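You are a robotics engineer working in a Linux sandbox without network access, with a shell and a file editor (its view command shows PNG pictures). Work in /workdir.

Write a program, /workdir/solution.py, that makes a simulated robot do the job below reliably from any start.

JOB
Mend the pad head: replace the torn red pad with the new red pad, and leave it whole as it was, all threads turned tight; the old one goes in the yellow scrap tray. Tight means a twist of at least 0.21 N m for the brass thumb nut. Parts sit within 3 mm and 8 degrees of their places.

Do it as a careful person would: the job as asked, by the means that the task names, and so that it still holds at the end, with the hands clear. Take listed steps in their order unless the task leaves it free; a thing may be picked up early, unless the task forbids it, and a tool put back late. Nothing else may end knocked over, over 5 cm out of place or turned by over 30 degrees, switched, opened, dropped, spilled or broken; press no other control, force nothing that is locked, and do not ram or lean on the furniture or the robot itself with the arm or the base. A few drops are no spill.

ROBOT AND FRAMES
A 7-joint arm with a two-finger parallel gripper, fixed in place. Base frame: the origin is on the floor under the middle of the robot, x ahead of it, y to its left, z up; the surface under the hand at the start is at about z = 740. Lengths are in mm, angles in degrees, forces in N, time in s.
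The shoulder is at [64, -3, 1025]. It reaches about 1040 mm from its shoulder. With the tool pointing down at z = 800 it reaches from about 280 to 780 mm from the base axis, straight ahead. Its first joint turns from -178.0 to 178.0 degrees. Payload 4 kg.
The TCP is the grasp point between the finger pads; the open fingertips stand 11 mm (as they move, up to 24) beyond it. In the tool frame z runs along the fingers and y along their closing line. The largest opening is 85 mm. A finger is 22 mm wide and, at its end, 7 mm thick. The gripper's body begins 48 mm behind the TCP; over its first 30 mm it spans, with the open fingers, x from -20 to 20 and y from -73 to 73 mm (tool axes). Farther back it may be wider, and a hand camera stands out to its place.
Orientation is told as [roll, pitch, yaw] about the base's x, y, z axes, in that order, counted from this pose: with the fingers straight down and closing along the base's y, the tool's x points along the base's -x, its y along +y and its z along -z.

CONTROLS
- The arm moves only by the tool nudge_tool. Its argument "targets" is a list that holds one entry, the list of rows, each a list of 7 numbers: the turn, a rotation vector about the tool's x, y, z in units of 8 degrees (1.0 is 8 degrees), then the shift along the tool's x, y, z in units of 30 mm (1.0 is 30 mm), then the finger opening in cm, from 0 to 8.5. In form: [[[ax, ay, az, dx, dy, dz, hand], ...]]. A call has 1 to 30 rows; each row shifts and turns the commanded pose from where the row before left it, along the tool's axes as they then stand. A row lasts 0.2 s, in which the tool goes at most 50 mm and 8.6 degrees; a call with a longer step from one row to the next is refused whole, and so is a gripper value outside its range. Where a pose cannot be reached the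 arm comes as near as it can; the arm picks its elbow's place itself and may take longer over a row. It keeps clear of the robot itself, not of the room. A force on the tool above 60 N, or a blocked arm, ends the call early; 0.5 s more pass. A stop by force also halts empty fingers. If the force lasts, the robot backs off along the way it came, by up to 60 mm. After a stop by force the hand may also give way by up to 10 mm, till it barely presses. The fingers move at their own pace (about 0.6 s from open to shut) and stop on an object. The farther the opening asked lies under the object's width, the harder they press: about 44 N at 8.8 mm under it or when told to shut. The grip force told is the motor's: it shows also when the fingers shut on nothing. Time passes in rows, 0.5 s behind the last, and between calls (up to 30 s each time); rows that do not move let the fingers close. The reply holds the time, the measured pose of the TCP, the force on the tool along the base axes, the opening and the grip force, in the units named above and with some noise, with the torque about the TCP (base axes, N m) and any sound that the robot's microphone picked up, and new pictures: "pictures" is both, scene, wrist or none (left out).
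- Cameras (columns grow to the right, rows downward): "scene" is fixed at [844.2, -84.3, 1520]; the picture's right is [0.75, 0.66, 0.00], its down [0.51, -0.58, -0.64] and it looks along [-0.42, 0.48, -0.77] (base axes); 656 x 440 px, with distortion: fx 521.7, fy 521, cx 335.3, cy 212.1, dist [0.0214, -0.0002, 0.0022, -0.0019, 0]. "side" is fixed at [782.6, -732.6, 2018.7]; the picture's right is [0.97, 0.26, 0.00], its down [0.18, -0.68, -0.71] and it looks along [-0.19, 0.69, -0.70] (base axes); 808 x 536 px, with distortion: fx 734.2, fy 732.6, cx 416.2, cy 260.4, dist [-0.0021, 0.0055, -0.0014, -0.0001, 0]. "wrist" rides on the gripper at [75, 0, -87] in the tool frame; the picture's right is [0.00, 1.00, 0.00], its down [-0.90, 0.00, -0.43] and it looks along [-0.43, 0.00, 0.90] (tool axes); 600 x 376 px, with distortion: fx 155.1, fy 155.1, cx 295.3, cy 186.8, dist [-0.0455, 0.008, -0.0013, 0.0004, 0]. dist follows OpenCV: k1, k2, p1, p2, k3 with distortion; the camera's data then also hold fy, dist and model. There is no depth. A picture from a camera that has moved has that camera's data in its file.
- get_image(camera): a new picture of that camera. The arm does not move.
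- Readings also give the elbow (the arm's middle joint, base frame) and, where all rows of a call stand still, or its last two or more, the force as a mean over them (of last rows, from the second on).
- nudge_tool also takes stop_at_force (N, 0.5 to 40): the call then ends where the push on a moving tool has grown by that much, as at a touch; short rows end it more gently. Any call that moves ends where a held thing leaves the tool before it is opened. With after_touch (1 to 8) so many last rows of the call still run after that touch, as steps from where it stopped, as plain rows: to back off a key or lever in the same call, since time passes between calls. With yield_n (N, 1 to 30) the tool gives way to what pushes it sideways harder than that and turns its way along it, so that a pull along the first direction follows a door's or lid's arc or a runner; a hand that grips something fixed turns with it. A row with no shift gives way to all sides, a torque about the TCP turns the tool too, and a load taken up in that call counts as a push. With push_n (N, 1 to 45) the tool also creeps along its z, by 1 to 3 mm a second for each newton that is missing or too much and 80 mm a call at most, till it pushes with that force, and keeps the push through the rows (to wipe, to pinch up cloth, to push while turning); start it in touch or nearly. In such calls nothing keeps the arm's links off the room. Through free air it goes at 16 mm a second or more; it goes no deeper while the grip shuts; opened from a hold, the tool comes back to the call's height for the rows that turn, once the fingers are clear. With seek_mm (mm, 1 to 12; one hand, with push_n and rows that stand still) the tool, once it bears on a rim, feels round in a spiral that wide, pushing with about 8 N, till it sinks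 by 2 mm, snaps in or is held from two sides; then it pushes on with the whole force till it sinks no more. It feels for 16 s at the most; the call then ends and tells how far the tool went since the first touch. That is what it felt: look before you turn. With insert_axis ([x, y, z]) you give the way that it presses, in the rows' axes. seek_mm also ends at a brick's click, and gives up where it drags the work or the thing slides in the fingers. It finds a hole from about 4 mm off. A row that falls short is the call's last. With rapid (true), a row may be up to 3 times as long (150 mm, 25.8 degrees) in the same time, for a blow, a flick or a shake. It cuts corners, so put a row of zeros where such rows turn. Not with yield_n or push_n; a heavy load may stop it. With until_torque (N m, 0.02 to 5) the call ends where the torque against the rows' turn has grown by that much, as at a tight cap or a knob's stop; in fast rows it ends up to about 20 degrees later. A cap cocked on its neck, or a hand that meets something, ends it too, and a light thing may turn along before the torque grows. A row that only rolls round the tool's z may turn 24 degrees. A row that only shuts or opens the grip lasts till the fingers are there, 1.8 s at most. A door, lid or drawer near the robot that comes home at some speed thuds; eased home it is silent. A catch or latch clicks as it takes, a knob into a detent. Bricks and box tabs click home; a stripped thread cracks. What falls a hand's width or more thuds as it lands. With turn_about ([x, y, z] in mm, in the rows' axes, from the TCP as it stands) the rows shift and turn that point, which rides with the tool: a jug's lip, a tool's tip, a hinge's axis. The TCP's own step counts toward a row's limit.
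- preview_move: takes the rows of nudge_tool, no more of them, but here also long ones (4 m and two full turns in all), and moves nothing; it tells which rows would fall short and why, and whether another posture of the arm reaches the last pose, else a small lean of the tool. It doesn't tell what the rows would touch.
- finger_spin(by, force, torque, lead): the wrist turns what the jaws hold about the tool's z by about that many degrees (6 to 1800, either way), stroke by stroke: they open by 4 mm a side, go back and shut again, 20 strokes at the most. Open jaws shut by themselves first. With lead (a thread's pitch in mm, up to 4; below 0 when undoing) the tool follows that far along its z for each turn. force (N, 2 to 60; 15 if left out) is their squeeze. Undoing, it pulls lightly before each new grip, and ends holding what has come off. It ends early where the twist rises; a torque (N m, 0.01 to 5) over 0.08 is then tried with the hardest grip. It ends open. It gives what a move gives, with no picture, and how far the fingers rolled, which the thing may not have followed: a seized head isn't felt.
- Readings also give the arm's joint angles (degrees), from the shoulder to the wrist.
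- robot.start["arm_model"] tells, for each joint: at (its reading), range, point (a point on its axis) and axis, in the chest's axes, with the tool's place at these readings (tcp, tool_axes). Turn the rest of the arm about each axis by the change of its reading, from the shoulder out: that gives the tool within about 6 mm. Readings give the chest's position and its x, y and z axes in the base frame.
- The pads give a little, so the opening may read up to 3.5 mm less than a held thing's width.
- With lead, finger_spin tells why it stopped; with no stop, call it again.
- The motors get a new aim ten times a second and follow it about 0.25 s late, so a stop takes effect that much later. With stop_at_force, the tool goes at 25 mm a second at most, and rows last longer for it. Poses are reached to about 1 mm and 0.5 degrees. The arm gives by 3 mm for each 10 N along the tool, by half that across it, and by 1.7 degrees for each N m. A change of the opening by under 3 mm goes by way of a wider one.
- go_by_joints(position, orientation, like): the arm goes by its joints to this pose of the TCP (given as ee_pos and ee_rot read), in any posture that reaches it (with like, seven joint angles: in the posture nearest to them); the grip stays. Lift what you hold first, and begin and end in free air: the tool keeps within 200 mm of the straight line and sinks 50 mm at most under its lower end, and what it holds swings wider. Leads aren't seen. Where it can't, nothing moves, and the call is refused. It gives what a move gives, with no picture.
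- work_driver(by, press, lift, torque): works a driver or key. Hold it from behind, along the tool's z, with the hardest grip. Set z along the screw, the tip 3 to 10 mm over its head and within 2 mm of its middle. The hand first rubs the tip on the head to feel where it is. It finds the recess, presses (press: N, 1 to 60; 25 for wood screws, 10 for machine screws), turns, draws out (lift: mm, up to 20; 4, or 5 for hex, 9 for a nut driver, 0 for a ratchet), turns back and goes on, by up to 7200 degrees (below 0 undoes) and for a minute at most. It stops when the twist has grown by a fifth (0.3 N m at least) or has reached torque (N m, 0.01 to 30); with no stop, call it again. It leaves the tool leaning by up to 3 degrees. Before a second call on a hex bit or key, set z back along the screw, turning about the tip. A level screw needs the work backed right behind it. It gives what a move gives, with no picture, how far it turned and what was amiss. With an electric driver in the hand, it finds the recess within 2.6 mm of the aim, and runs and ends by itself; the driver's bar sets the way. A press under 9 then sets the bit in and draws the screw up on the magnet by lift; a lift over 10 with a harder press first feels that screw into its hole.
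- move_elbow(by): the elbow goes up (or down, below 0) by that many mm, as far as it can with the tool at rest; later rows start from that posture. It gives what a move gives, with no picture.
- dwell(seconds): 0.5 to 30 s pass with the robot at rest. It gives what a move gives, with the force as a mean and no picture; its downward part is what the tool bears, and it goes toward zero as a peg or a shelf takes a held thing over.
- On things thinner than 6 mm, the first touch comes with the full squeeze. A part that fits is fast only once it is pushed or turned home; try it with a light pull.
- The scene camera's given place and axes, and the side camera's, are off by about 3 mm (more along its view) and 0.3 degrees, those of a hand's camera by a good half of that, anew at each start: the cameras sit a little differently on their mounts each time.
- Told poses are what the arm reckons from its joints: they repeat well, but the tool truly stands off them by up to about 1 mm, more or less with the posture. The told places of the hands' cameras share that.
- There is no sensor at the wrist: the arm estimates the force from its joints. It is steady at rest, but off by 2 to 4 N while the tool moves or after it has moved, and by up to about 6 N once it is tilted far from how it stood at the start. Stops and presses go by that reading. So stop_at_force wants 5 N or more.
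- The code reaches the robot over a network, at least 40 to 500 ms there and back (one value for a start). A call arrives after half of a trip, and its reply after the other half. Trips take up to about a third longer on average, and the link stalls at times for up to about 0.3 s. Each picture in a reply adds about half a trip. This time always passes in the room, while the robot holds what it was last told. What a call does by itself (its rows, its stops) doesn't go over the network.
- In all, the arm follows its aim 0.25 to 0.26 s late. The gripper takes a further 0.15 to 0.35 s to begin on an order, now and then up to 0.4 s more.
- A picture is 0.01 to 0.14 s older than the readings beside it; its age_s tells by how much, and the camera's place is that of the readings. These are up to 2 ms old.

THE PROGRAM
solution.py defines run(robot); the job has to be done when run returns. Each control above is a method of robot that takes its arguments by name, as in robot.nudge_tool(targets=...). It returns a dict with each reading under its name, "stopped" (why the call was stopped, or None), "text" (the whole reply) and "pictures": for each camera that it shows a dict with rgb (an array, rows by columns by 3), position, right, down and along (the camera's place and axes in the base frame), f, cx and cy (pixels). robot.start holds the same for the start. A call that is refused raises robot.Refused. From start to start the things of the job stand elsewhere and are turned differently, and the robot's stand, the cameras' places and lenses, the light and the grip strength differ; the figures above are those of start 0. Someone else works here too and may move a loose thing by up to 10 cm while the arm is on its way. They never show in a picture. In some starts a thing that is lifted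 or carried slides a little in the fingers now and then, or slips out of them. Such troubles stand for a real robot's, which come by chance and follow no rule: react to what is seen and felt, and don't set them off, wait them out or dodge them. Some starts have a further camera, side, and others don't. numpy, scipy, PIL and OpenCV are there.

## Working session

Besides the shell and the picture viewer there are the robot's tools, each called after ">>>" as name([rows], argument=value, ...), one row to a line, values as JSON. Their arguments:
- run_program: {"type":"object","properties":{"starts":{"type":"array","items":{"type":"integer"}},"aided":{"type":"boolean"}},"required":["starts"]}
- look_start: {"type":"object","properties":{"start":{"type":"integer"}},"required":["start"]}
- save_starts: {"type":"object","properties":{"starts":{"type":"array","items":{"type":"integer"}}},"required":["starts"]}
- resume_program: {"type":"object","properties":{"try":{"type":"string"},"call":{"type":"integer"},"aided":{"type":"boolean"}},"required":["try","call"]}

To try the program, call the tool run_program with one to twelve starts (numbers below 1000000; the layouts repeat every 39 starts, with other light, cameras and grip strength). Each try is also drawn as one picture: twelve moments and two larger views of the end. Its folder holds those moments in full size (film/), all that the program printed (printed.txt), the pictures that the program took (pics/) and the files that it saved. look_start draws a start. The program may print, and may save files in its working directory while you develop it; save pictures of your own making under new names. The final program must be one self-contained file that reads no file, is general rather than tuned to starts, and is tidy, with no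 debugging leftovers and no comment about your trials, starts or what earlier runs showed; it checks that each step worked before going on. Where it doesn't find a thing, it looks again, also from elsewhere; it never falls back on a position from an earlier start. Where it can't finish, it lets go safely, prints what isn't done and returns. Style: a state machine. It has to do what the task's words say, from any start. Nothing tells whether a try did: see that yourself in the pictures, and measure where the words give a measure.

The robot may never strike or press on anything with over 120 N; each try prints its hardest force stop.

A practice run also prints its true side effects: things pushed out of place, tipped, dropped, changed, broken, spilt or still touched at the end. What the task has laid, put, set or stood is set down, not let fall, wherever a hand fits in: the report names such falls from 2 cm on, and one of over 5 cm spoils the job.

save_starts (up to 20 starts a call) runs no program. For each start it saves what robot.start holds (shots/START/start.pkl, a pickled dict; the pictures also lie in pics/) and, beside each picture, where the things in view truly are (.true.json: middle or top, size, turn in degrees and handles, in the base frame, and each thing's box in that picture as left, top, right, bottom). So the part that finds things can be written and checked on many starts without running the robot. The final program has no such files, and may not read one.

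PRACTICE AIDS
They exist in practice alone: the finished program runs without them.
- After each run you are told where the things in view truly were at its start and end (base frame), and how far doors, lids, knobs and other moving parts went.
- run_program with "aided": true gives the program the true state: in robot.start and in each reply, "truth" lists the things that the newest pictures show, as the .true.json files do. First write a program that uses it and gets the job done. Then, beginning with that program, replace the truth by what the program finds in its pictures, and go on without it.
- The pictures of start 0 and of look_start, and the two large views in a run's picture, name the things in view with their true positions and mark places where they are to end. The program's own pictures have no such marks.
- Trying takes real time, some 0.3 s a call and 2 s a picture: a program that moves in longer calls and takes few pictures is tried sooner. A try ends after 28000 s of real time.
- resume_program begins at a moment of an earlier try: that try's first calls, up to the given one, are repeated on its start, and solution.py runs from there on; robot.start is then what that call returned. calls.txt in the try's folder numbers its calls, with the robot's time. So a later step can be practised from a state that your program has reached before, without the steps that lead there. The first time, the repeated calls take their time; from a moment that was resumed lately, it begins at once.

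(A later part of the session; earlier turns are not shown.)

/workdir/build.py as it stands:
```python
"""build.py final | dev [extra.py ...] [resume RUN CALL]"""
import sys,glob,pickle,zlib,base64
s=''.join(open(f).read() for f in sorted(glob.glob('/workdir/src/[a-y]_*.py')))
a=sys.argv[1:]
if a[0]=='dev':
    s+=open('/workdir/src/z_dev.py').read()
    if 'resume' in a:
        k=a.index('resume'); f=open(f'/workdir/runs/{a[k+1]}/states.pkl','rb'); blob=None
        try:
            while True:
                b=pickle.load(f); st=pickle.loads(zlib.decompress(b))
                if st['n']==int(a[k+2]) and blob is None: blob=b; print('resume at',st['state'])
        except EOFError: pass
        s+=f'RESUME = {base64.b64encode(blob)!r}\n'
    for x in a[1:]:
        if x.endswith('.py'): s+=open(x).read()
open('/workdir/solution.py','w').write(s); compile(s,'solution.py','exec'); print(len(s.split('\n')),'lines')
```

```bash
cd /workdir && cat src/f_job.py
```

```text
# ---------------------------------------------------------------- the job

# How far an edge fit may shift and turn a pose.
FLAT, TUMBLED, IN_HAND = (5, 5, 0, 0, 0, 10), (5, 5, 4, 8, 8, 10), (4, 1, 3, 2, 8, 4)
CAMERA_ERROR = (2, 2, 3, 0.17, 0.17, 0.17)

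STROKE, LOOSE_JAWS, TIGHT_TWIST = 286.0, 39.0, 0.38

State = enum.Enum("State", "POSTURE SURVEY MEASURE PLAN NEXT FIND_TORN LOCATE PICK UNSCREW LIFT PARK "
                           "SCRAP FIT SCREW TIGHTEN CHECK RECOVER GIVE_UP RETREAT END")


class Job:
    """The state machine: each state is the method of its name, which gives the next state.

    `moves` lists what is left to do, each entry a part and the state that puts it down.
    """

    MOST_TRIES = 12

    def __init__(self, robot):
        self.robot = robot
        self.arm = Arm(robot)
        self.eyes = Eyes(self.arm)
        self.bench = Bench(self.arm)
        self.tray = self.cover = self.plate = self.new_pad = self.torn_pad = None
        self.nuts, self.pads, self.moves = [], [], None
        self.tries, self.regrips, self.true_hold, self.trouble = 0, 0, False, None

    @property
    def part(self):
        return self.moves[0][0]

    @property
    def destination(self):
        return self.moves[0][1]

    def run(self, state=State.POSTURE):
        while state is not State.END:
            try:
                state = getattr(self, state.name.lower())()
            except (Setback, self.robot.Refused) as trouble:
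                self.trouble = str(trouble)
                self.tries += 1
                state = {State.GIVE_UP: State.RETREAT, State.RETREAT: State.END}.get(
                    state, State.RECOVER if self.tries < self.MOST_TRIES else State.GIVE_UP)
        self.report()

    def report(self):
        goals = {State.PARK: "taken off", State.SCRAP: "put in the tray", State.FIT: "fitted"}
        if self.moves is None:
            print(f"Not done: nothing was taken apart, because {self.trouble}.")
        elif self.moves:
            print(f"Stopped, because {self.trouble}. Not done:",
                  "; ".join(f"{part.name} not {goals[goal]}" for part, goal in self.moves))
        else:
            print("Done: the new pad is in, both nuts are tight, the cover is on, the torn pad is in the tray.")

    # ------------------------------------------------------------ shared steps

    def travel(self, goal, opening=None):
        self.arm.opening = opening or self.arm.opening
        self.arm.follow(self.bench.route(goal))

    def look(self, target, *offsets, height=112):
        """Wrist views of a place; each offset is along and across the hand, and its turn from the head's."""
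        if not self.arm.load:
            self.arm.opening = 85
        views = []
        for offset in offsets:
            with contextlib.suppress(OutOfReach):
                self.travel(self.bench.viewpoint(target, height, *offset))
            views.append(self.eyes.wrist())
        return views

    def look_closely(self, pose):
        """Four near views of a part; they differ from try to try."""
        turn = (0, 0, -110, -40, -160)[self.tries % 5]
        return self.look(pose[:3, 3], (10, 0, turn - 80), (115, 0, turn), (60, -70, turn), (0, 0, turn),
                         height=105 + np.clip(pose[2, 3] - self.bench.table, 0, 50) / 2)

    def review(self, views):
        """Finds those loose things again that are seen not to lie where they were."""
        for thing in self.bench.others(self.part):
            if (thing is self.tray or thing.shape.grips) and self.bench.lies_flat(thing.pose):
                finder = self.bench.finder(thing.shape, views, thing)
                before = finder.quality(thing.pose)
                if before < (0.7 if thing is self.tray else -0.1):
                    pose = finder.search(spots_round(thing.pose[:3, 3], 220))
                    if finder.quality(pose) > max(before + 0.2, 0.4):
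                        thing.pose = thing.twin_near(pose, thing.pose)

    def locate_tray(self):
        tray = self.tray
        views = self.eyes.fixed() + self.look(tray.pose[:3, 3], (40, -70), (110, 0))
        self.review(views)
        finder = self.bench.finder(TRAY, views, tray)
        tray.pose = finder.polish(tray.pose[None])
        if finder.quality(tray.pose) < 0.5:
            raise Setback("the scrap tray isn't seen")

    def likely_places(self, part):
        """Where a part was last known, then whatever looks most like it in ever wider views."""
        yield part.pose
        for centre, radius in ((part.pose[:3, 3], 200), (self.bench.head.pose[:3, 3], 600)):
            views = self.look(centre, (50 - radius / 2, -80), (50 + radius / 3, -20), height=220)
            views += self.eyes.fixed()
            self.review(views)
            finder, spots = self.bench.finder(part.shape, views, part), self.bench.table_spots(centre, radius)
            for _ in range(2):
                if not len(spots):
                    break
                guess = max((finder.search(spots, tumbled) for tumbled in (False, True)), key=finder.quality)
                spots = spots[np.linalg.norm(spots - guess[:2, 3], axis=1) > 110]
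                yield guess

    def pinpoint(self, part, views, near):
        """The pose of a part that lies near the given one, and how well its edges and colours bear that out."""
        bench = self.bench
        finder = bench.finder(part.shape, views, part)
        pivot = frame(z=part.height / 2)
        lookalikes = [thing for thing in bench.others(part) if thing.is_round and part.is_round]

        def fitted(guess):
            pose, support, _ = fit_edges(part.shape, views, guess, TUMBLED)
            flat = bench.lies_flat(pose)
            if flat:
                pose, support, _ = fit_edges(part.shape, views, levelled(pose, bench.table), FLAT, spans=(3, 1.5))
            mistaken = any(thing.gap_to([(pose @ pivot)[:3, 3]]) < 3 for thing in lookalikes)
            if mistaken or tilt_of(pose) > part.shape.steepest:
                return 0.0, pose, 0.0
            sunk = max(bench.table - 2 - place(pose, np.vstack(part.shape.bodies))[:, 2].min(), 0)
            likelihood = 0.05 * (flat - sunk - tilt_of(pose) / 180)
            return support + 0.5 * finder.quality(pose) + likelihood, pose, support

        def best():
            return max(fits, key=lambda fit: fit[0])

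        def further_guesses():
            for rest, yaw in itertools.product(part.shape.rests[1:2], range(0, 360, 30)):
                yield frame(*(best()[1] @ pivot)[:3, 3], yaw, rest) @ inverse(pivot)
            for share in (-0.2, 0.2, -0.1, 0.1):
                yield best()[1] @ frame(x=share * finder.size)
            for step in finder.random.normal(size=(24, 6)) * (10, 10, 4, 4, 2, 5):
                yield shifted(levelled(near), (0, 0, min(part.seat[2, 3] + 4 - near[2, 3], 0))) @ motion(step)
            for step in finder.random.normal(size=(16, 6)) * TUMBLED:
                yield best()[1] @ pivot @ motion(step) @ inverse(pivot)

        spots = spots_round(near[:3, 3], 50 + finder.size / 2, 5)
        found = [finder.search(spots, tumbled, yaw_of(near) + np.array([-spread, spread]))
                 for tumbled, spread in ((False, 180), (True, 180), (True, 180), (True, 12), (True, 12))]
        spins = [frame(yaw=spin) for spin in (range(0, 90, 22) if part.shape is PAD else (0,))]
        fits = [fitted(guess) for guess in [near, part.seat] + [pose @ spin for pose in found for spin in spins]]
        if 180 in part.shape.rests:
            fits += [fitted(part.upturned(fit[1])) for fit in fits]
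        for guess in further_guesses():
            if best()[2] > 0.92:
                break
            fits.append(fitted(guess))
        score, pose, _ = best()
        if part.shape is COVER and (pose @ pivot)[2, 3] < bench.table + PLATE_TOP:
            lid = shell(LID * (0.94, 0.85, 1), 4)
            pose = max((pose, part.upturned(pose)), key=lambda way_up: dimmest(views, place(way_up, lid)))
        return part.twin_near(pose, part.pose), score

    def check_hold(self):
        """Looks at the held part, if it shows its top, and notes how it lies if it has slid in the fingers."""
        arm, part = self.arm, self.arm.load
        if max(tilt_of(arm.hold), tilt_of(part.pose)) > 60:
            return
        view = self.eyes.wrist(hide_load=False)
        pose, support, _ = fit_edges(part.shape, [view], part.pose, IN_HAND, spans=(3, 2, 1.5))
        if support < 0.6:
            guess = Finder(part.shape, [view], [], self.bench.table).polish(part.pose[None], True)
            fits = [fit_edges(part.shape, [view], start, IN_HAND, spans=(10, 6, 4, 2.5, 1.5))
                    for start in (part.pose, guess)]
            pose, support = max([(pose, support + 0.1)] + fits, key=lambda fit: fit[1])[:2]
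        points = np.vstack([np.zeros((1, 3)), match_edges(view, part.shape, part.pose, 1)[0]])
        before, after = place(part.pose, points), place(pose, points)
        pixels = np.percentile(np.linalg.norm(view.project(after) - view.project(before), axis=1), 70)
        if support > 0.35 and pixels > 1 and np.linalg.norm(after - before, axis=1).max() > part.shape.blur:
            arm.hold, self.true_hold = inverse(arm.pose) @ pose, False

    def take(self, part, grip):
        """Closes the fingers on a part and makes sure that they have it."""
        arm = self.arm
        arm.set_fingers(grip.width - grip.squeeze)
        if arm.reply["grip_force"] < 3 or not -4 < arm.width - grip.width < 3:
            raise Setback(f"the fingers didn't close on the {part.name}")

    def let_go(self):
        arm, part = self.arm, self.part
        arm.load = None
        arm.set_fingers(max(arm.width, arm.opening) + 14)
        arm.move(arm.aim @ part.standoff(arm.aim), 12)

    def draw_up(self, height):
        """Raises the held part gently, and lets it go if it sticks."""
        if self.arm.feel(raised(self.arm.aim, height), 13, 3):
            self.arm.move(raised(self.arm.aim, -1))
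            self.let_go()
            raise Setback(f"the {self.part.name} is stuck")

    def set_down(self, pose):
        """Lowers the held part till it bears, and lets it go. Tells whether it bore where expected."""
        arm = self.arm
        goal = pose @ inverse(arm.hold)
        arm.move(raised(goal, 22))
        if not (arm.feel(raised(goal, 5)) or arm.feel(raised(goal, -15), 6, 1.5)):
            raise Setback(f"nothing bears the {self.part.name}")
        as_expected = abs(arm.pose[2, 3] - goal[2, 3]) < 3
        self.let_go()
        return as_expected

    def must_regrip(self):
        """Whether the held part has to be put by and taken up more squarely first."""
        exacting = self.destination is State.FIT and self.regrips < 6
        return tilt_of(self.arm.hold) > 25 or (exacting and not self.true_hold)

    def is_in_tray(self, part):
        middle = place(inverse(self.tray.pose) @ part.pose, [(0, 0, part.height / 2)])[0]
        return bool((np.abs(middle) < (55, 40, 34)).all())

    def is_threaded(self, part):
        offset = step_between(part.seat, part.pose)
        return (part.shape is NUT and tilt_of(part.pose) < 20 and np.hypot(*offset[:2]) < 3
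                and offset[2] < THREAD_START - PLATE_TOP + 2.5)

    def wound(self, nut, roll):
        """The hand's pose on a nut that sits on its stud, with the last joint at the given angle."""
        pose = raised(nut.seat, nut.pose[2, 3] - nut.seat[2, 3]) @ grasp_offset(NUT.grips[0])
        return pose @ frame(yaw=roll - self.arm.roll_at(pose))

    def finish_move(self):
        self.moves.pop(0)
        return State.NEXT

    # ------------------------------------------------------------ getting to know the bench

    def posture(self):
        """Brings an arm that stands with its shoulder turned backward into its usual posture."""
        arm = self.arm
        if arm.reply["joint angles"][1] < 0:
            swing = arm.swing(arm.pose)
            pose = frame(*arm.shoulder[:2], self.bench.table + 380, swing) @ frame(360, yaw=-90)
            arm.move(shifted(arm.aim, (pose - arm.aim)[:3, 3]))
            arm.read(self.robot.go_by_joints(position=pose[:3, 3].tolist(), orientation=[0, 0, yaw_of(pose)],
                                             like=[swing, 10, 0, 80, 0, 90, 90]))
            arm.aim = arm.pose
        return State.SURVEY

    def survey(self):
        arm, bench = self.arm, self.bench
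        bench.things.clear()
        views = [self.eyes.wrist()] + self.eyes.fixed()

        def find(name, shape, spots, least, **options):
            finder = bench.finder(shape, views)
            pose = finder.search(spots, **options)
            if finder.quality(pose) < least:
                raise Setback(f"the {name} isn't seen")
            return bench.add(name, shape, pose)

        head = bench.head = find("pad head", HEAD, spots_round(arm.shoulder, 900), 0.15)
        head.pose = head.twin_near(head.pose, frame(yaw=arm.swing(head.pose) - 90))
        centre, facing = head.pose[:3, 3], yaw_of(head.pose)
        offsets = sorted([(-220, -100), (130, -100)], key=lambda o: distance(head.pose @ frame(*o), arm.pose))
        views += self.look(centre, *offsets, height=230 + 15 * self.tries)
        self.tray = find("scrap tray", TRAY, spots_round(centre, 550), 0.4)
        leaflet = find("leaflet", LEAFLET, spots_round(centre, 550), -1, yaws=(facing - 60, facing + 60))
        leaflet.pose, support, _ = fit_edges(LEAFLET, views, leaflet.pose, (15, 15, 0, 0, 0, 4),
                                             spans=(16, 12, 8, 5, 3))
        if bench.finder(LEAFLET, views, leaflet).quality(leaflet.pose) < 0.5:
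            bench.things.remove(leaflet)
        self.new_pad = find("new pad", PAD, spots_round(centre, 600), 0.15)
        bench.map_free_room(views)
        return State.MEASURE

    def measure(self):
        """Finds the head's height by touching a nut, then its place and the wrist camera's own
        error from views with the hand turned both ways."""
        arm, bench, head = self.arm, self.bench, self.bench.head
        views = self.look(head.pose[:3, 3], (130, 0), (-85, 0))
        head.pose = fit_edges(HEAD, views, head.pose, (8, 8, 4, 0, 0, 3), spans=(12, 9, 6, 4, 2))[0]
        touch = head.pose @ frame(STUDS[0], 0, PLATE_TOP + 16 + finger_reach(10))
        self.travel(raised(touch, 30), 10)
        arm.settle(raised(touch, 12), 1)
        if not arm.feel(raised(touch, -10), 6, 1.2) or abs(arm.pose[2, 3] - touch[2, 3]) > 8:
            raise Setback("the nut isn't felt where it is seen")
        arm.follow([arm.aim])
        bench.set_table(head.pose[2, 3] + arm.pose[2, 3] - touch[2, 3])
        head.pose = levelled(head.pose, bench.table)
        arm.move(raised(touch, 30))
        views += self.look(head.pose[:3, 3], (0, 0), (0, -75),
                           (0, 75, 180), (-85, 0, 180), (0, 0, 180), (130, 0, 180), height=98)
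        fits = [fit_edges(HEAD, views, head.pose @ frame(x, y), (4, 4, 0, 0, 0, 2), CAMERA_ERROR,
                          spans=(12, 9, 7, 5, 3, 2, 1.5)) for x, y in spots_round(np.zeros(2), 4, 4)]
        head.pose, support, correction = max(fits, key=lambda fit: fit[1])
        if support < 0.6:
            raise Setback("the pad head doesn't look as it should")
        self.eyes.correction = correction
        return State.PLAN

    def plan(self):
        bench, head = self.bench, self.bench.head.pose
        self.cover = bench.add("dust cover", COVER, head @ frame(z=PLATE_TOP))
        self.plate = bench.add("clamp plate", PLATE, head @ frame(z=PLATE_SEAT))
        self.nuts = [bench.add("thumb nut", NUT, head @ frame(x, 0, PLATE_TOP)) for x in STUDS]
        self.pads = [bench.add("pad", PAD, head @ frame(x, 0, PAD_SEAT)) for x in POCKETS]
        bench.head.shape = FIXTURE
        self.torn_pad = self.pads[0]
        self.torn_pad.name = "torn pad"
        for part in (self.plate, self.cover, *self.nuts):
            part.spot = bench.find_spot(part, inverse(grasp_offset(part.shape.grips[0])))
        layers = [self.cover, *self.nuts, self.plate]
        self.moves = ([(part, State.PARK) for part in layers] + [(self.torn_pad, State.SCRAP)]
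                      + [(part, State.FIT) for part in [self.new_pad] + layers[::-1]])
        return State.NEXT

    def next(self):
        self.tries = self.regrips = 0
        if not self.moves:
            return State.RETREAT
        return {self.torn_pad: State.FIND_TORN, self.new_pad: State.LOCATE}.get(self.part, State.PICK)

    def find_torn(self):
        """Sees which pocket of the open head holds the red pad."""
        views = self.look(self.bench.head.pose[:3, 3], (60, 0))
        seats = np.array([pad.seat for pad in self.pads])
        redness = Finder(PAD, views, [], self.bench.table).rate(seats)
        for pad, seat in zip(self.pads, seats[np.argsort(-redness)]):
            pad.pose = pad.seat = seat
        self.new_pad.seat = self.torn_pad.seat
        self.locate_tray()
        return State.PICK

    def locate(self):
        """Looks closely wherever the part may be, till it is seen beyond doubt; else takes the best sighting."""
        part, sightings = self.part, []
        for guess in self.likely_places(part):
            pose, score = self.pinpoint(part, self.look_closely(guess), guess)
            if score > 0.65 and np.linalg.norm((pose - guess)[:2, 3]) > 45:
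                pose, score = self.pinpoint(part, self.look_closely(pose), pose)
            sightings.append((score, pose))
            if score > 0.8:
                break
        score, pose = max(sightings, key=lambda sighting: sighting[0])
        if score < 0.6:
            self.tries += 2
            raise Setback(f"the {part.name} isn't seen")
        part.pose = pose
        return self.finish_move() if self.destination is State.SCRAP and self.is_in_tray(part) else State.PICK

    # ------------------------------------------------------------ taking a part up

    def pick(self):
        arm, bench, part = self.arm, self.bench, self.part
        if self.is_threaded(part):
            return State.UNSCREW
        if part is self.plate and abs(part.pose[2, 1]) > 0.76:
            part.pose = part.stood_up()  # It leans on something; the closing fingers will stand it up.
        grasp = bench.best_grasp(part, 6 * max(self.tries - 2 * bench.lies_flat(part.pose), 0))
        standoff = part.standoff(part.pose @ grasp.offset)
        self.travel(part.pose @ grasp.offset @ standoff, grasp.opening)
        if part.pose is not part.seat and tilt_of(part.pose) < 60:
            pose, support, _ = fit_edges(part.shape, [self.eyes.wrist()], part.pose, FLAT)
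            if support < 0.45 or distance(pose, part.pose) > 6:
                raise Setback(f"the {part.name} isn't where it was")
            part.pose = pose
        goal = part.pose @ grasp.offset
        arm.trim()
        arm.settle(goal @ standoff @ frame(z=-6), 1)
        if arm.feel(goal @ frame(z=2)):
            raise Setback(f"the fingers met something at the {part.name}")
        arm.follow([arm.aim])
        arm.trim()
        arm.move(goal)
        self.take(part, grasp.grip)
        flat = bench.lies_flat(part.pose)
        if flat:
            part.pose = fit_edges(part.shape, [self.eyes.wrist()], part.pose, FLAT, spans=(3, 2, 1.5))[0]
        if part.is_round:
            part.pose = part.twin_near(part.pose, arm.pose)
        arm.load, arm.hold = part, inverse(arm.pose) @ part.pose
        self.true_hold = flat and grasp.grip is part.shape.grips[0] and np.linalg.norm(grasp.offset[:2, 3]) < 1
        return State.LIFT

    def unscrew(self):
        """Undoes a nut stroke by stroke, till it follows a light pull."""
        arm, nut, grip = self.arm, self.part, NUT.grips[0]
        goal = self.wound(nut, -STROKE / 2)
        self.travel(raised(goal, 28), LOOSE_JAWS + 6)
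        arm.trim()
        if arm.feel(raised(goal, 2)):
            raise Setback("the fingers met something at the nut")
        arm.settle(goal)
        self.take(nut, grip)
        for _ in range(14):
            arm.stroke(grip.width - grip.squeeze, STROKE, LEAD * STROKE / 360)
            rest, height = arm.aim, arm.pose[2, 3]
            nut.pose = arm.pose @ inverse(grasp_offset(grip))
            if nut.pose[2, 3] > self.bench.table + THREAD_START - 2:
                arm.move(raised(rest, 3))
                if arm.pose[2, 3] > height + 1.4:
                    arm.load, arm.hold = nut, inverse(grasp_offset(grip))
                    self.true_hold = False
                    return State.LIFT
                arm.move(rest)
            arm.stroke(LOOSE_JAWS, -STROKE)
        raise Setback("the nut doesn't come off")

    def lift(self):
        self.draw_up(self.part.shape.entry + 14)
        self.check_hold()
        return State.PARK if self.must_regrip() else self.destination

    # ------------------------------------------------------------ putting a part down

    def park(self):
        """Puts the held part by on the table, for later or to take it up better."""
        arm, bench, part = self.arm, self.bench, self.part
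        for _ in range(3):
            spot = part.spot = bench.find_spot(part, arm.hold)
            self.travel(raised(spot @ inverse(arm.hold), 48))
            self.check_hold()
            self.review([self.eyes.wrist()] + self.eyes.fixed())
            if (bench.gap(place(spot, part.skin)) > 18
                    and bench.hand_gap(raised(spot @ inverse(arm.hold), 5), arm.width + 14) > 3):
                break
        else:
            raise Setback(f"there is no free place for the {part.name}")
        if not self.set_down(spot):
            raise Setback(f"the {part.name} didn't come to rest as expected")
        if tilt_of(spot) < 80:
            part.pose = levelled(part.pose, bench.table)
            if self.destination is State.PARK:
                return self.finish_move()
        self.regrips += 1
        if self.regrips > 12:
            raise Setback(f"the {part.name} can't be taken up squarely")
        return State.PICK

    def scrap(self):
        """Sets the torn pad down in the tray, after a last look at the tray from right above."""
        arm, bench, part, tray = self.arm, self.bench, self.part, self.tray
        self.review([self.eyes.wrist()] + self.eyes.fixed())
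        for _ in range(3):
            self.travel(raised(bench.find_tray_place(tray, part, arm.hold) @ inverse(arm.hold), 44))
            if bench.finder(TRAY, [self.eyes.wrist()], tray).quality(tray.pose) > 0.7:
                break
            self.locate_tray()
        else:
            raise Setback("the scrap tray isn't where it was")
        self.check_hold()
        pose = bench.find_tray_place(tray, part, arm.hold)
        arm.move(raised(pose @ inverse(arm.hold), 44))
        self.set_down(pose)
        finder = bench.finder(PAD, self.look(pose[:3, 3], (0, 0), (90, 0)), part)
        part.pose = finder.polish(levelled(pose, bench.table + TRAY_FLOOR)[None], True)
        if finder.quality(part.pose) < 0.15 or not self.is_in_tray(part):
            raise Setback("the torn pad isn't seen in the tray")
        return self.finish_move()

    def fit(self):
        """Lowers the held part into its place, feeling round for it if it bears on the rim."""
        arm, part = self.arm, self.part
        seat = raised(part.seat, THREAD_START - PLATE_TOP) if part.shape is NUT else part.seat
        goal = seat @ inverse(arm.hold)
        entry = part.shape.entry
        self.travel(raised(goal, 44 if part in (self.plate, self.cover) else 20))
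        self.check_hold()
        if self.must_regrip():
            return State.PARK
        goal = seat @ inverse(arm.hold)
        arm.trim()
        arm.settle(raised(goal, arm.pose[2, 3] - goal[2, 3] - 3), 1)
        hanging = arm.reply["ft_force"][2]

        def is_home():
            arm.follow([arm.aim])
            return arm.pose[2, 3] - goal[2, 3] < 1.4

        touched = arm.feel(raised(goal, entry + 8))
        for _ in range(2):
            for height in (7, 5, 3.5, 2.5, 2, 1.5):
                if touched or arm.reply["ft_force"][2] > hanging + 7:
                    raise Setback(f"the {part.name} met something over its place")
                arm.move(raised(goal, entry + height))
                if arm.trim() and height < 4:
                    break
            arm.feel(raised(goal, entry - 3), 5, 0.8) or arm.feel(raised(goal, -3), 6, 1.2)
            if not is_home():
                arm.follow([arm.aim] * 3, push_n=8, seek_mm=3)
            if is_home():
                break
            self.draw_up(goal[2, 3] + entry + 8 - arm.aim[2, 3])
        else:
            raise Setback(f"the {part.name} doesn't go into its place")
        if part.shape is NUT:
            return State.SCREW
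        self.let_go()
        return State.CHECK

    def screw(self):
        """Spins the nut down most of its thread, with a grip that would slip before it does harm."""
        arm, nut, grip = self.arm, self.part, NUT.grips[0]
        arm.load = None
        arm.set_fingers(LOOSE_JAWS)
        travel = THREAD_START - PLATE_TOP
        nut.pose = raised(nut.seat, travel)
        arm.stroke(LOOSE_JAWS, STROKE / 2 - arm.roll_at(arm.aim))
        arm.settle(self.wound(nut, STROKE / 2), 3)
        sink = LEAD * STROKE / 360
        for count in range(int(travel / sink) - 1):
            push = 1.5 if count == 0 else 0.0
            if push:
                self.take(nut, grip)
                arm.move(raised(arm.aim, -push))
            arm.stroke(grip.width - 5.5, -STROKE, -sink)
            arm.stroke(LOOSE_JAWS, STROKE, push)
            nut.pose = raised(nut.pose, -sink)
        return State.TIGHTEN

    def tighten(self):
        arm, nut = self.arm, self.part
        arm.stroke(LOOSE_JAWS, 60 - arm.roll_at(arm.aim))
        for _ in range(4):
            nut.pose = raised(nut.seat, 1.5)
            arm.settle(self.wound(nut, arm.roll_at(arm.aim)), 3)
            arm.read(self.robot.finger_spin(by=720, force=20, torque=TIGHT_TWIST, lead=LEAD))
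            arm.aim, arm.opening = arm.pose, arm.width
            tight = "torque asked" in arm.reply["text"]
            if tight:
                break
        nut.pose = nut.seat
        arm.move(raised(arm.aim, 30), 12)
        if not tight:
            raise Setback("the nut doesn't get tight")
        return State.CHECK

    def check(self):
        """Sees from three sides whether the part sits in its place."""
        part = self.part
        pose, support, _ = fit_edges(part.shape, self.look_closely(part.seat), part.seat, (2, 2, 2, 2, 2, 2),
                                     spans=(4, 2.5, 1.5))
        offset = step_between(part.seat, pose)
        if support < 0.4 or np.linalg.norm(offset[:3]) > 2 or tilt_of(pose) > 3:
            raise Setback(f"the {part.name} doesn't sit in its place")
        part.pose, part.spot = part.seat, None
        return self.finish_move()

    # ------------------------------------------------------------ trouble, and the end

    def recover(self):
        """Backs off; then puts a held part by, looks for a lost one, or surveys from another side."""
        arm, bench = self.arm, self.bench
        if arm.load:
            self.draw_up(25)
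            self.check_hold()
            return State.PARK
        arm.set_fingers(arm.width + 20)
        arm.feel(arm.aim @ frame(z=np.clip(bench.table + 110 - arm.aim[2, 3], 0, 30)), 16)
        if self.moves is not None:
            return State.LOCATE
        swing = bearing(self.eyes.middle(bench.table) - arm.shoulder) + 8 * self.tries * (-1) ** self.tries
        self.travel(frame(*arm.shoulder[:2], bench.table + 300, swing) @ frame(420, yaw=-90))
        return State.SURVEY if self.tries < 5 else State.GIVE_UP

    def give_up(self):
        """Sets down whatever is held, on a free place if there is one."""
        arm = self.arm
        if arm.load:
            try:
                self.travel(raised(self.bench.find_spot(arm.load, arm.hold) @ inverse(arm.hold), 30))
            finally:
                arm.feel(raised(arm.aim, self.bench.table - arm.aim[2, 3]), 6, 2)
                self.let_go()
        return State.RETREAT

    def retreat(self):
        arm = self.arm
        arm.feel(raised(arm.aim, 20), 16)
        if self.moves is not None:
            self.travel(self.bench.viewpoint(self.bench.head.pose[:3, 3], 250, 0, -150), 85)
        return State.END


def run(robot):
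    Job(robot).run()
```

```bash
cd /workdir && export OMP_NUM_THREADS=1 && cp -r src /tmp/src_v7 && grep -n -B12 -A6 "slipped" runs/023_start10/log.txt | cut -c1-220 | head -60; python3 -m pyflakes --version 2>/dev/null; python3 build.py final && awk 'length>120{print FILENAME": "FNR": "length}' solution.py; cat src/z_dev.py | head -120
```

```text
50-  #370 nudge2  t884.0 p[454.7, 681.1, 796.8] r[-0.5, 45.0, -65.1] F[-0.9, -0.6, -0.7] Tz-0.03 w60.0 g0.0 j3 -50.2 j7 73.9 e1099 
51-  #371 nudge8 {'stop_at_force': 8.0} t886.2 p[444.5, 702.7, 772.9] r[-0.6, 45.0, -65.1] F[0.1, -0.7, 1.3] Tz-0.01 w60.0 g0.1 j3 -49.8 j7 74.2 e1077 
52-  #372 nudge1  t887.0 p[444.5, 702.6, 772.8] r[-0.5, 45.0, -65.1] F[0.3, -0.86, 1.25] Tz0.0 w60.0 g0.0 j3 -49.8 j7 74.2 e1077 
53-  #373 nudge2  t888.0 p[443.2, 703.6, 769.7] r[-0.2, 45.4, -64.8] F[0.8, -0.1, 0.7] Tz0.07 w60.0 g0.1 j3 -50.0 j7 74.7 e1075 
54-  #374 nudge2  t890.1 p[443.1, 703.4, 771.3] r[-0.2, 45.4, -64.8] F[0.68, -0.03, 0.65] Tz0.17 w42.0 g36.9 j3 -50.0 j7 74.6 e1076 
55-      T new red pad [439.0, 710.0, 757.0] yaw 26.0 tilt 106 z [731.0, 783.0]
56-== LIFT new pad call 374 t 890.1 cpu 3
57-  #375 nudge6 {'stop_at_force': 13} t891.9 p[443.4, 703.3, 787.8] r[-0.2, 45.4, -64.8] F[-1.1, 1.4, -1.8] Tz0.0 w42.0 g37.0 j3 -49.9 j7 73.6 e1088 
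58-      T new red pad [439.0, 710.0, 773.0] yaw 26.0 tilt 106 z [747.0, 800.0]
59-== PARK new pad call 375 t 891.9 cpu 3
60-  #376 nudge30  t895.5 p[373.2, 713.0, 830.5] r[3.8, 32.0, -60.5] F[-2.1, 1.6, 0.5] Tz0.02 w35.2 g0.0 j3 -39.4 j7 58.6 e1173 stopped in row 9: the held thing left the tool; the commanded pose is now the measured one
61-      T new red pad [440.0, 710.0, 757.0] yaw 25.0 tilt 106 z [731.0, 783.0]
62:!! PARK: the new pad slipped out of the fingers
63-== RECOVER new pad call 376 t 895.5 cpu 4
64-  #377 nudge2  t896.9 p[376.2, 711.7, 829.8] r[4.0, 31.8, -60.8] F[-2.21, 1.38, -0.49] Tz-0.07 w55.2 g0.0 j3 -39.2 j7 58.4 e1174 
65-  #378 nudge5 {'stop_at_force': 16} t898.5 p[381.1, 701.7, 847.5] r[4.0, 31.8, -60.8] F[-0.6, 1.6, -2.5] Tz0.09 w55.2 g0.0 j3 -39.6 j7 58.4 e1187 
66-== LOCATE new pad call 378 t 898.5 cpu 4
67-  #379 nudge30  t905.2 p[318.6, 641.0, 902.1] r[-0.5, 0.3, 124.7] F[-0.54, 1.43, 0.05] Tz0.07 w85.2 g0.0 j3 7.0 j7 -121.7 e1215 
68-  #380 nudge1  t906.0 p[318.6, 641.0, 902.1] r[-0.5, 0.3, 124.7] F[-0.63, 1.63, 0.04] Tz0.07 w85.2 g0.0 j3 7.0 j7 -121.7 e1215 
1591 lines


# ================= development logging (not part of the final file)
import pickle, time, traceback, base64, zlib
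np.set_printoptions(precision=2, suppress=True, linewidth=250)
_LOG = []
_QUIET = []
def log(*a):
    with open('log.txt', 'a') as f: print(*a, file=f)
def six(p): return np.r_[p[:3, 3], Rotation.from_matrix(p[:3, :3]).as_euler('ZYX', degrees=True)]
_STD = ('time_s','ee_pos','ee_rot','ft_force','wrist_torque','width','grip_force','joint angles','elbow','chest position','chest axes','mean force','truth')
class Spy:
    def __init__(s, robot, n=0): s.r = robot; s.start = robot.start; s.Refused = robot.Refused; s.n = n; s.truth = []; s.last = []
    def __getattr__(s, name):
        def call(**kw):
            try: rep = getattr(s.r, name)(**kw)
            except Exception as e:
                s.n += 1; log(f'  #{s.n} {name} REFUSED {e}'); raise
            s.n += 1
            ex = ' | '.join(l for l in rep['text'].split('\n') if not l.startswith('joints allow') and l.split(':')[0] not in _STD)[:260]
            k = {a: b for a, b in kw.items() if a != 'targets'}
            if 'ee_pos' in rep:
                j = rep['joint angles']
                log(f"  #{s.n} {name[:5]}{len(kw['targets'][0]) if 'targets' in kw else ''} {k or ''} t{rep['time_s']} p{rep['ee_pos']} r{rep['ee_rot']} F{rep.get('mean force', rep['ft_force'])} Tz{rep['wrist_torque'][2]} w{rep['width']} g{rep['grip_force']} j3 {j[2]} j7 {j[6]} e{rep['elbow'][2]:.0f} {ex}")
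            else: log(f'  #{s.n} {name} {k}')
            for t in rep.get('truth') or []:
                line = f"{t['name']} {t.get('centre', t.get('top'))} yaw {t.get('yaw')} tilt {t.get('tilt')} z {t.get('foot_top_z')}"
                s.last = rep['truth']
                if line not in s.truth: s.truth.append(line); log('      T', line)
            return rep
        return call
_fit = fit_edges
def fit_edges(shape, views, pose, *a, **k):
    out = _fit(shape, views, pose, *a, **k)
    if _QUIET: return out
    name = [n for n, v in globals().items() if v is shape][0]
    log(f'    fit {name} n{len(views)} sup {out[1]:.2f} step {step_between(pose, out[0])} -> {six(out[0])}' + (f' cam {step_between(np.eye(4), out[2])}' if len(a) > 1 else ''))
    return out
_q = Finder.quality
def _quality(s, pose):
    if _QUIET: return _q(s, pose)
    q = _q(s, pose); log(f'    quality {[n for n, v in globals().items() if v is s.shape][0]} {q:.2f} {six(pose)}'); return q
Finder.quality = _quality
_bg = Bench.best_grasp
def _best(s, part, *a):
    g = _bg(s, part, *a); log(f'    grasp w{g.grip.width} {g.grip.tips} tilt {tilt_of(g.offset):.0f} {six(g.offset)} open {g.opening}'); return g
Bench.best_grasp = _best
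_ch = Job.check_hold
def _check(s):
    h = s.arm.hold; _ch(s)
    if s.arm.hold is not h: log(f'    SLID {s.part.name} {step_between(h, s.arm.hold)}')
Job.check_hold = _check
_SHAPES = dict(PAD=PAD, NUT=NUT, PLATE=PLATE, COVER=COVER, HEAD=HEAD, TRAY=TRAY, LEAFLET=LEAFLET,FIXTURE=FIXTURE)
def _dump(job, state):
    things = job.bench.things
    def enc(v):
        if isinstance(v, Thing): return ('T', things.index(v)) if v in things else None
        if isinstance(v, State): return ('S', v.name)
        if isinstance(v, Shape): return ('H', [n for n, x in _SHAPES.items() if x is v][0])
        if isinstance(v, (list, tuple)): return ('L', [enc(x) for x in v])
        return v
    def d(o): return {k: enc(v) for k, v in vars(o).items() if k not in ('robot', 'arm', 'eyes', 'bench', 'reply')}
    return dict(state=state, n=job.robot.n, job=d(job), arm=d(job.arm), eyes=d(job.eyes), bench=d(job.bench), things=[d(t) for t in things])
def _load(robot, s):
    things = [Thing.__new__(Thing) for _ in s['things']]
    def dec(v):
        if isinstance(v, tuple): return {'T': lambda x: things[x], 'S': lambda x: State[x], 'H': lambda x: _SHAPES[x], 'L': lambda x: [dec(y) for y in x]}[v[0]](v[1])
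        return v
    def mk(o, d): vars(o).update({k: dec(v) for k, v in d.items()}); return o
    for t, d in zip(things, s['things']): mk(t, d)
    job, arm, eyes, bench = (mk(c.__new__(c), s[k]) for c, k in ((Job, 'job'), (Arm, 'arm'), (Eyes, 'eyes'), (Bench, 'bench')))
    job.robot = arm.robot = robot; job.arm = eyes.arm = bench.arm = arm; job.eyes = eyes; job.bench = bench; arm.read(robot.start)
    return job
_vi = View.__init__
def _view_init(s, picture, gains): _vi(s, picture, gains); s.source = ({k: v for k, v in picture.items()}, gains)
View.__init__ = _view_init
def _pack(v): return dict(picture=v.source[0], gains=v.source[1], camera=v.camera, hidden=v.hidden)
_pp = Job.pinpoint
def _pinpoint(s, part, views, near):
    _QUIET.append(1); t = time.process_time()
    try: pose, support = _pp(s, part, views, near)
    finally: _QUIET.clear()
    log(f'    pinpoint {part.name} sup {support:.2f} {six(pose)} tilt {tilt_of(pose):.0f} cpu {time.process_time() - t:.1f}')
    with open(f'pin{s.robot.n:04d}.pkl', 'wb') as fh:
        fh.write(zlib.compress(pickle.dumps(dict(views=[_pack(v) for v in views], near=near, state=_dump(s, 'LOCATE'), truth=s.robot.last, pose=pose, support=support)), 1))
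    return pose, support
Job.pinpoint = _pinpoint
def _wrap(name):
    f = getattr(Job, name.lower())
    def g(s):
        part = s.part.name if s.moves else ''
        log(f"== {name} {part} call {s.robot.n} t {s.arm.reply['time_s']} cpu {time.process_time():.0f}")
        with open('states.pkl', 'ab') as fh: pickle.dump(zlib.compress(pickle.dumps(_dump(s, name))), fh)
        if STOP_AT and STOP_AT(s, name): return State.END
        try: return f(s)
        except (Setback, s.robot.Refused) as e:
            log(f'!! {name}: {e}'); _LOG.append(f'{name}#{s.robot.n}'); raise
    setattr(Job, name.lower(), g)
for _s in State:
    if _s is not State.END: _wrap(_s.name)
RESUME = None
STOP_AT = None
def run(robot):
    try:
        if RESUME:
            s = pickle.loads(zlib.decompress(base64.b64decode(RESUME))); _load(Spy(robot, s['n']), s).run(State[s['state']])
        else: Job(Spy(robot)).run()
    except Exception:
        log(traceback.format_exc()); print(traceback.format_exc()[-700:])
    print(' '.join(_LOG)[:300])
```

```bash
cd /workdir && export OMP_NUM_THREADS=1 && timeout 560 python3 dev/plan_test.py 2>&1 | tail -45 | cut -c1-200
```

```text
0 [] 5s; 1 [] 6s; 2 [] 5s; 3 ['padF:tilt10'] 7s; 4 ['padS:lean5'] 5s; 5 [] 5s; 6 [] 5s; 7 [] 6s; 8 ['padS:lean10'] 5s; 9 ['padS:lean5', 'padF:tilt10'] 5s; 10 [] 5s; 11 [] 5s; 12 [] 6s; 13 ['padS:lean5
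```

```bash
cd /workdir && python3 build.py dev && grep -n "^RESUME\|^STOP_AT" solution.py | cut -c1-60
```

```text
1701 lines
1691:RESUME = None
1692:STOP_AT = None
```

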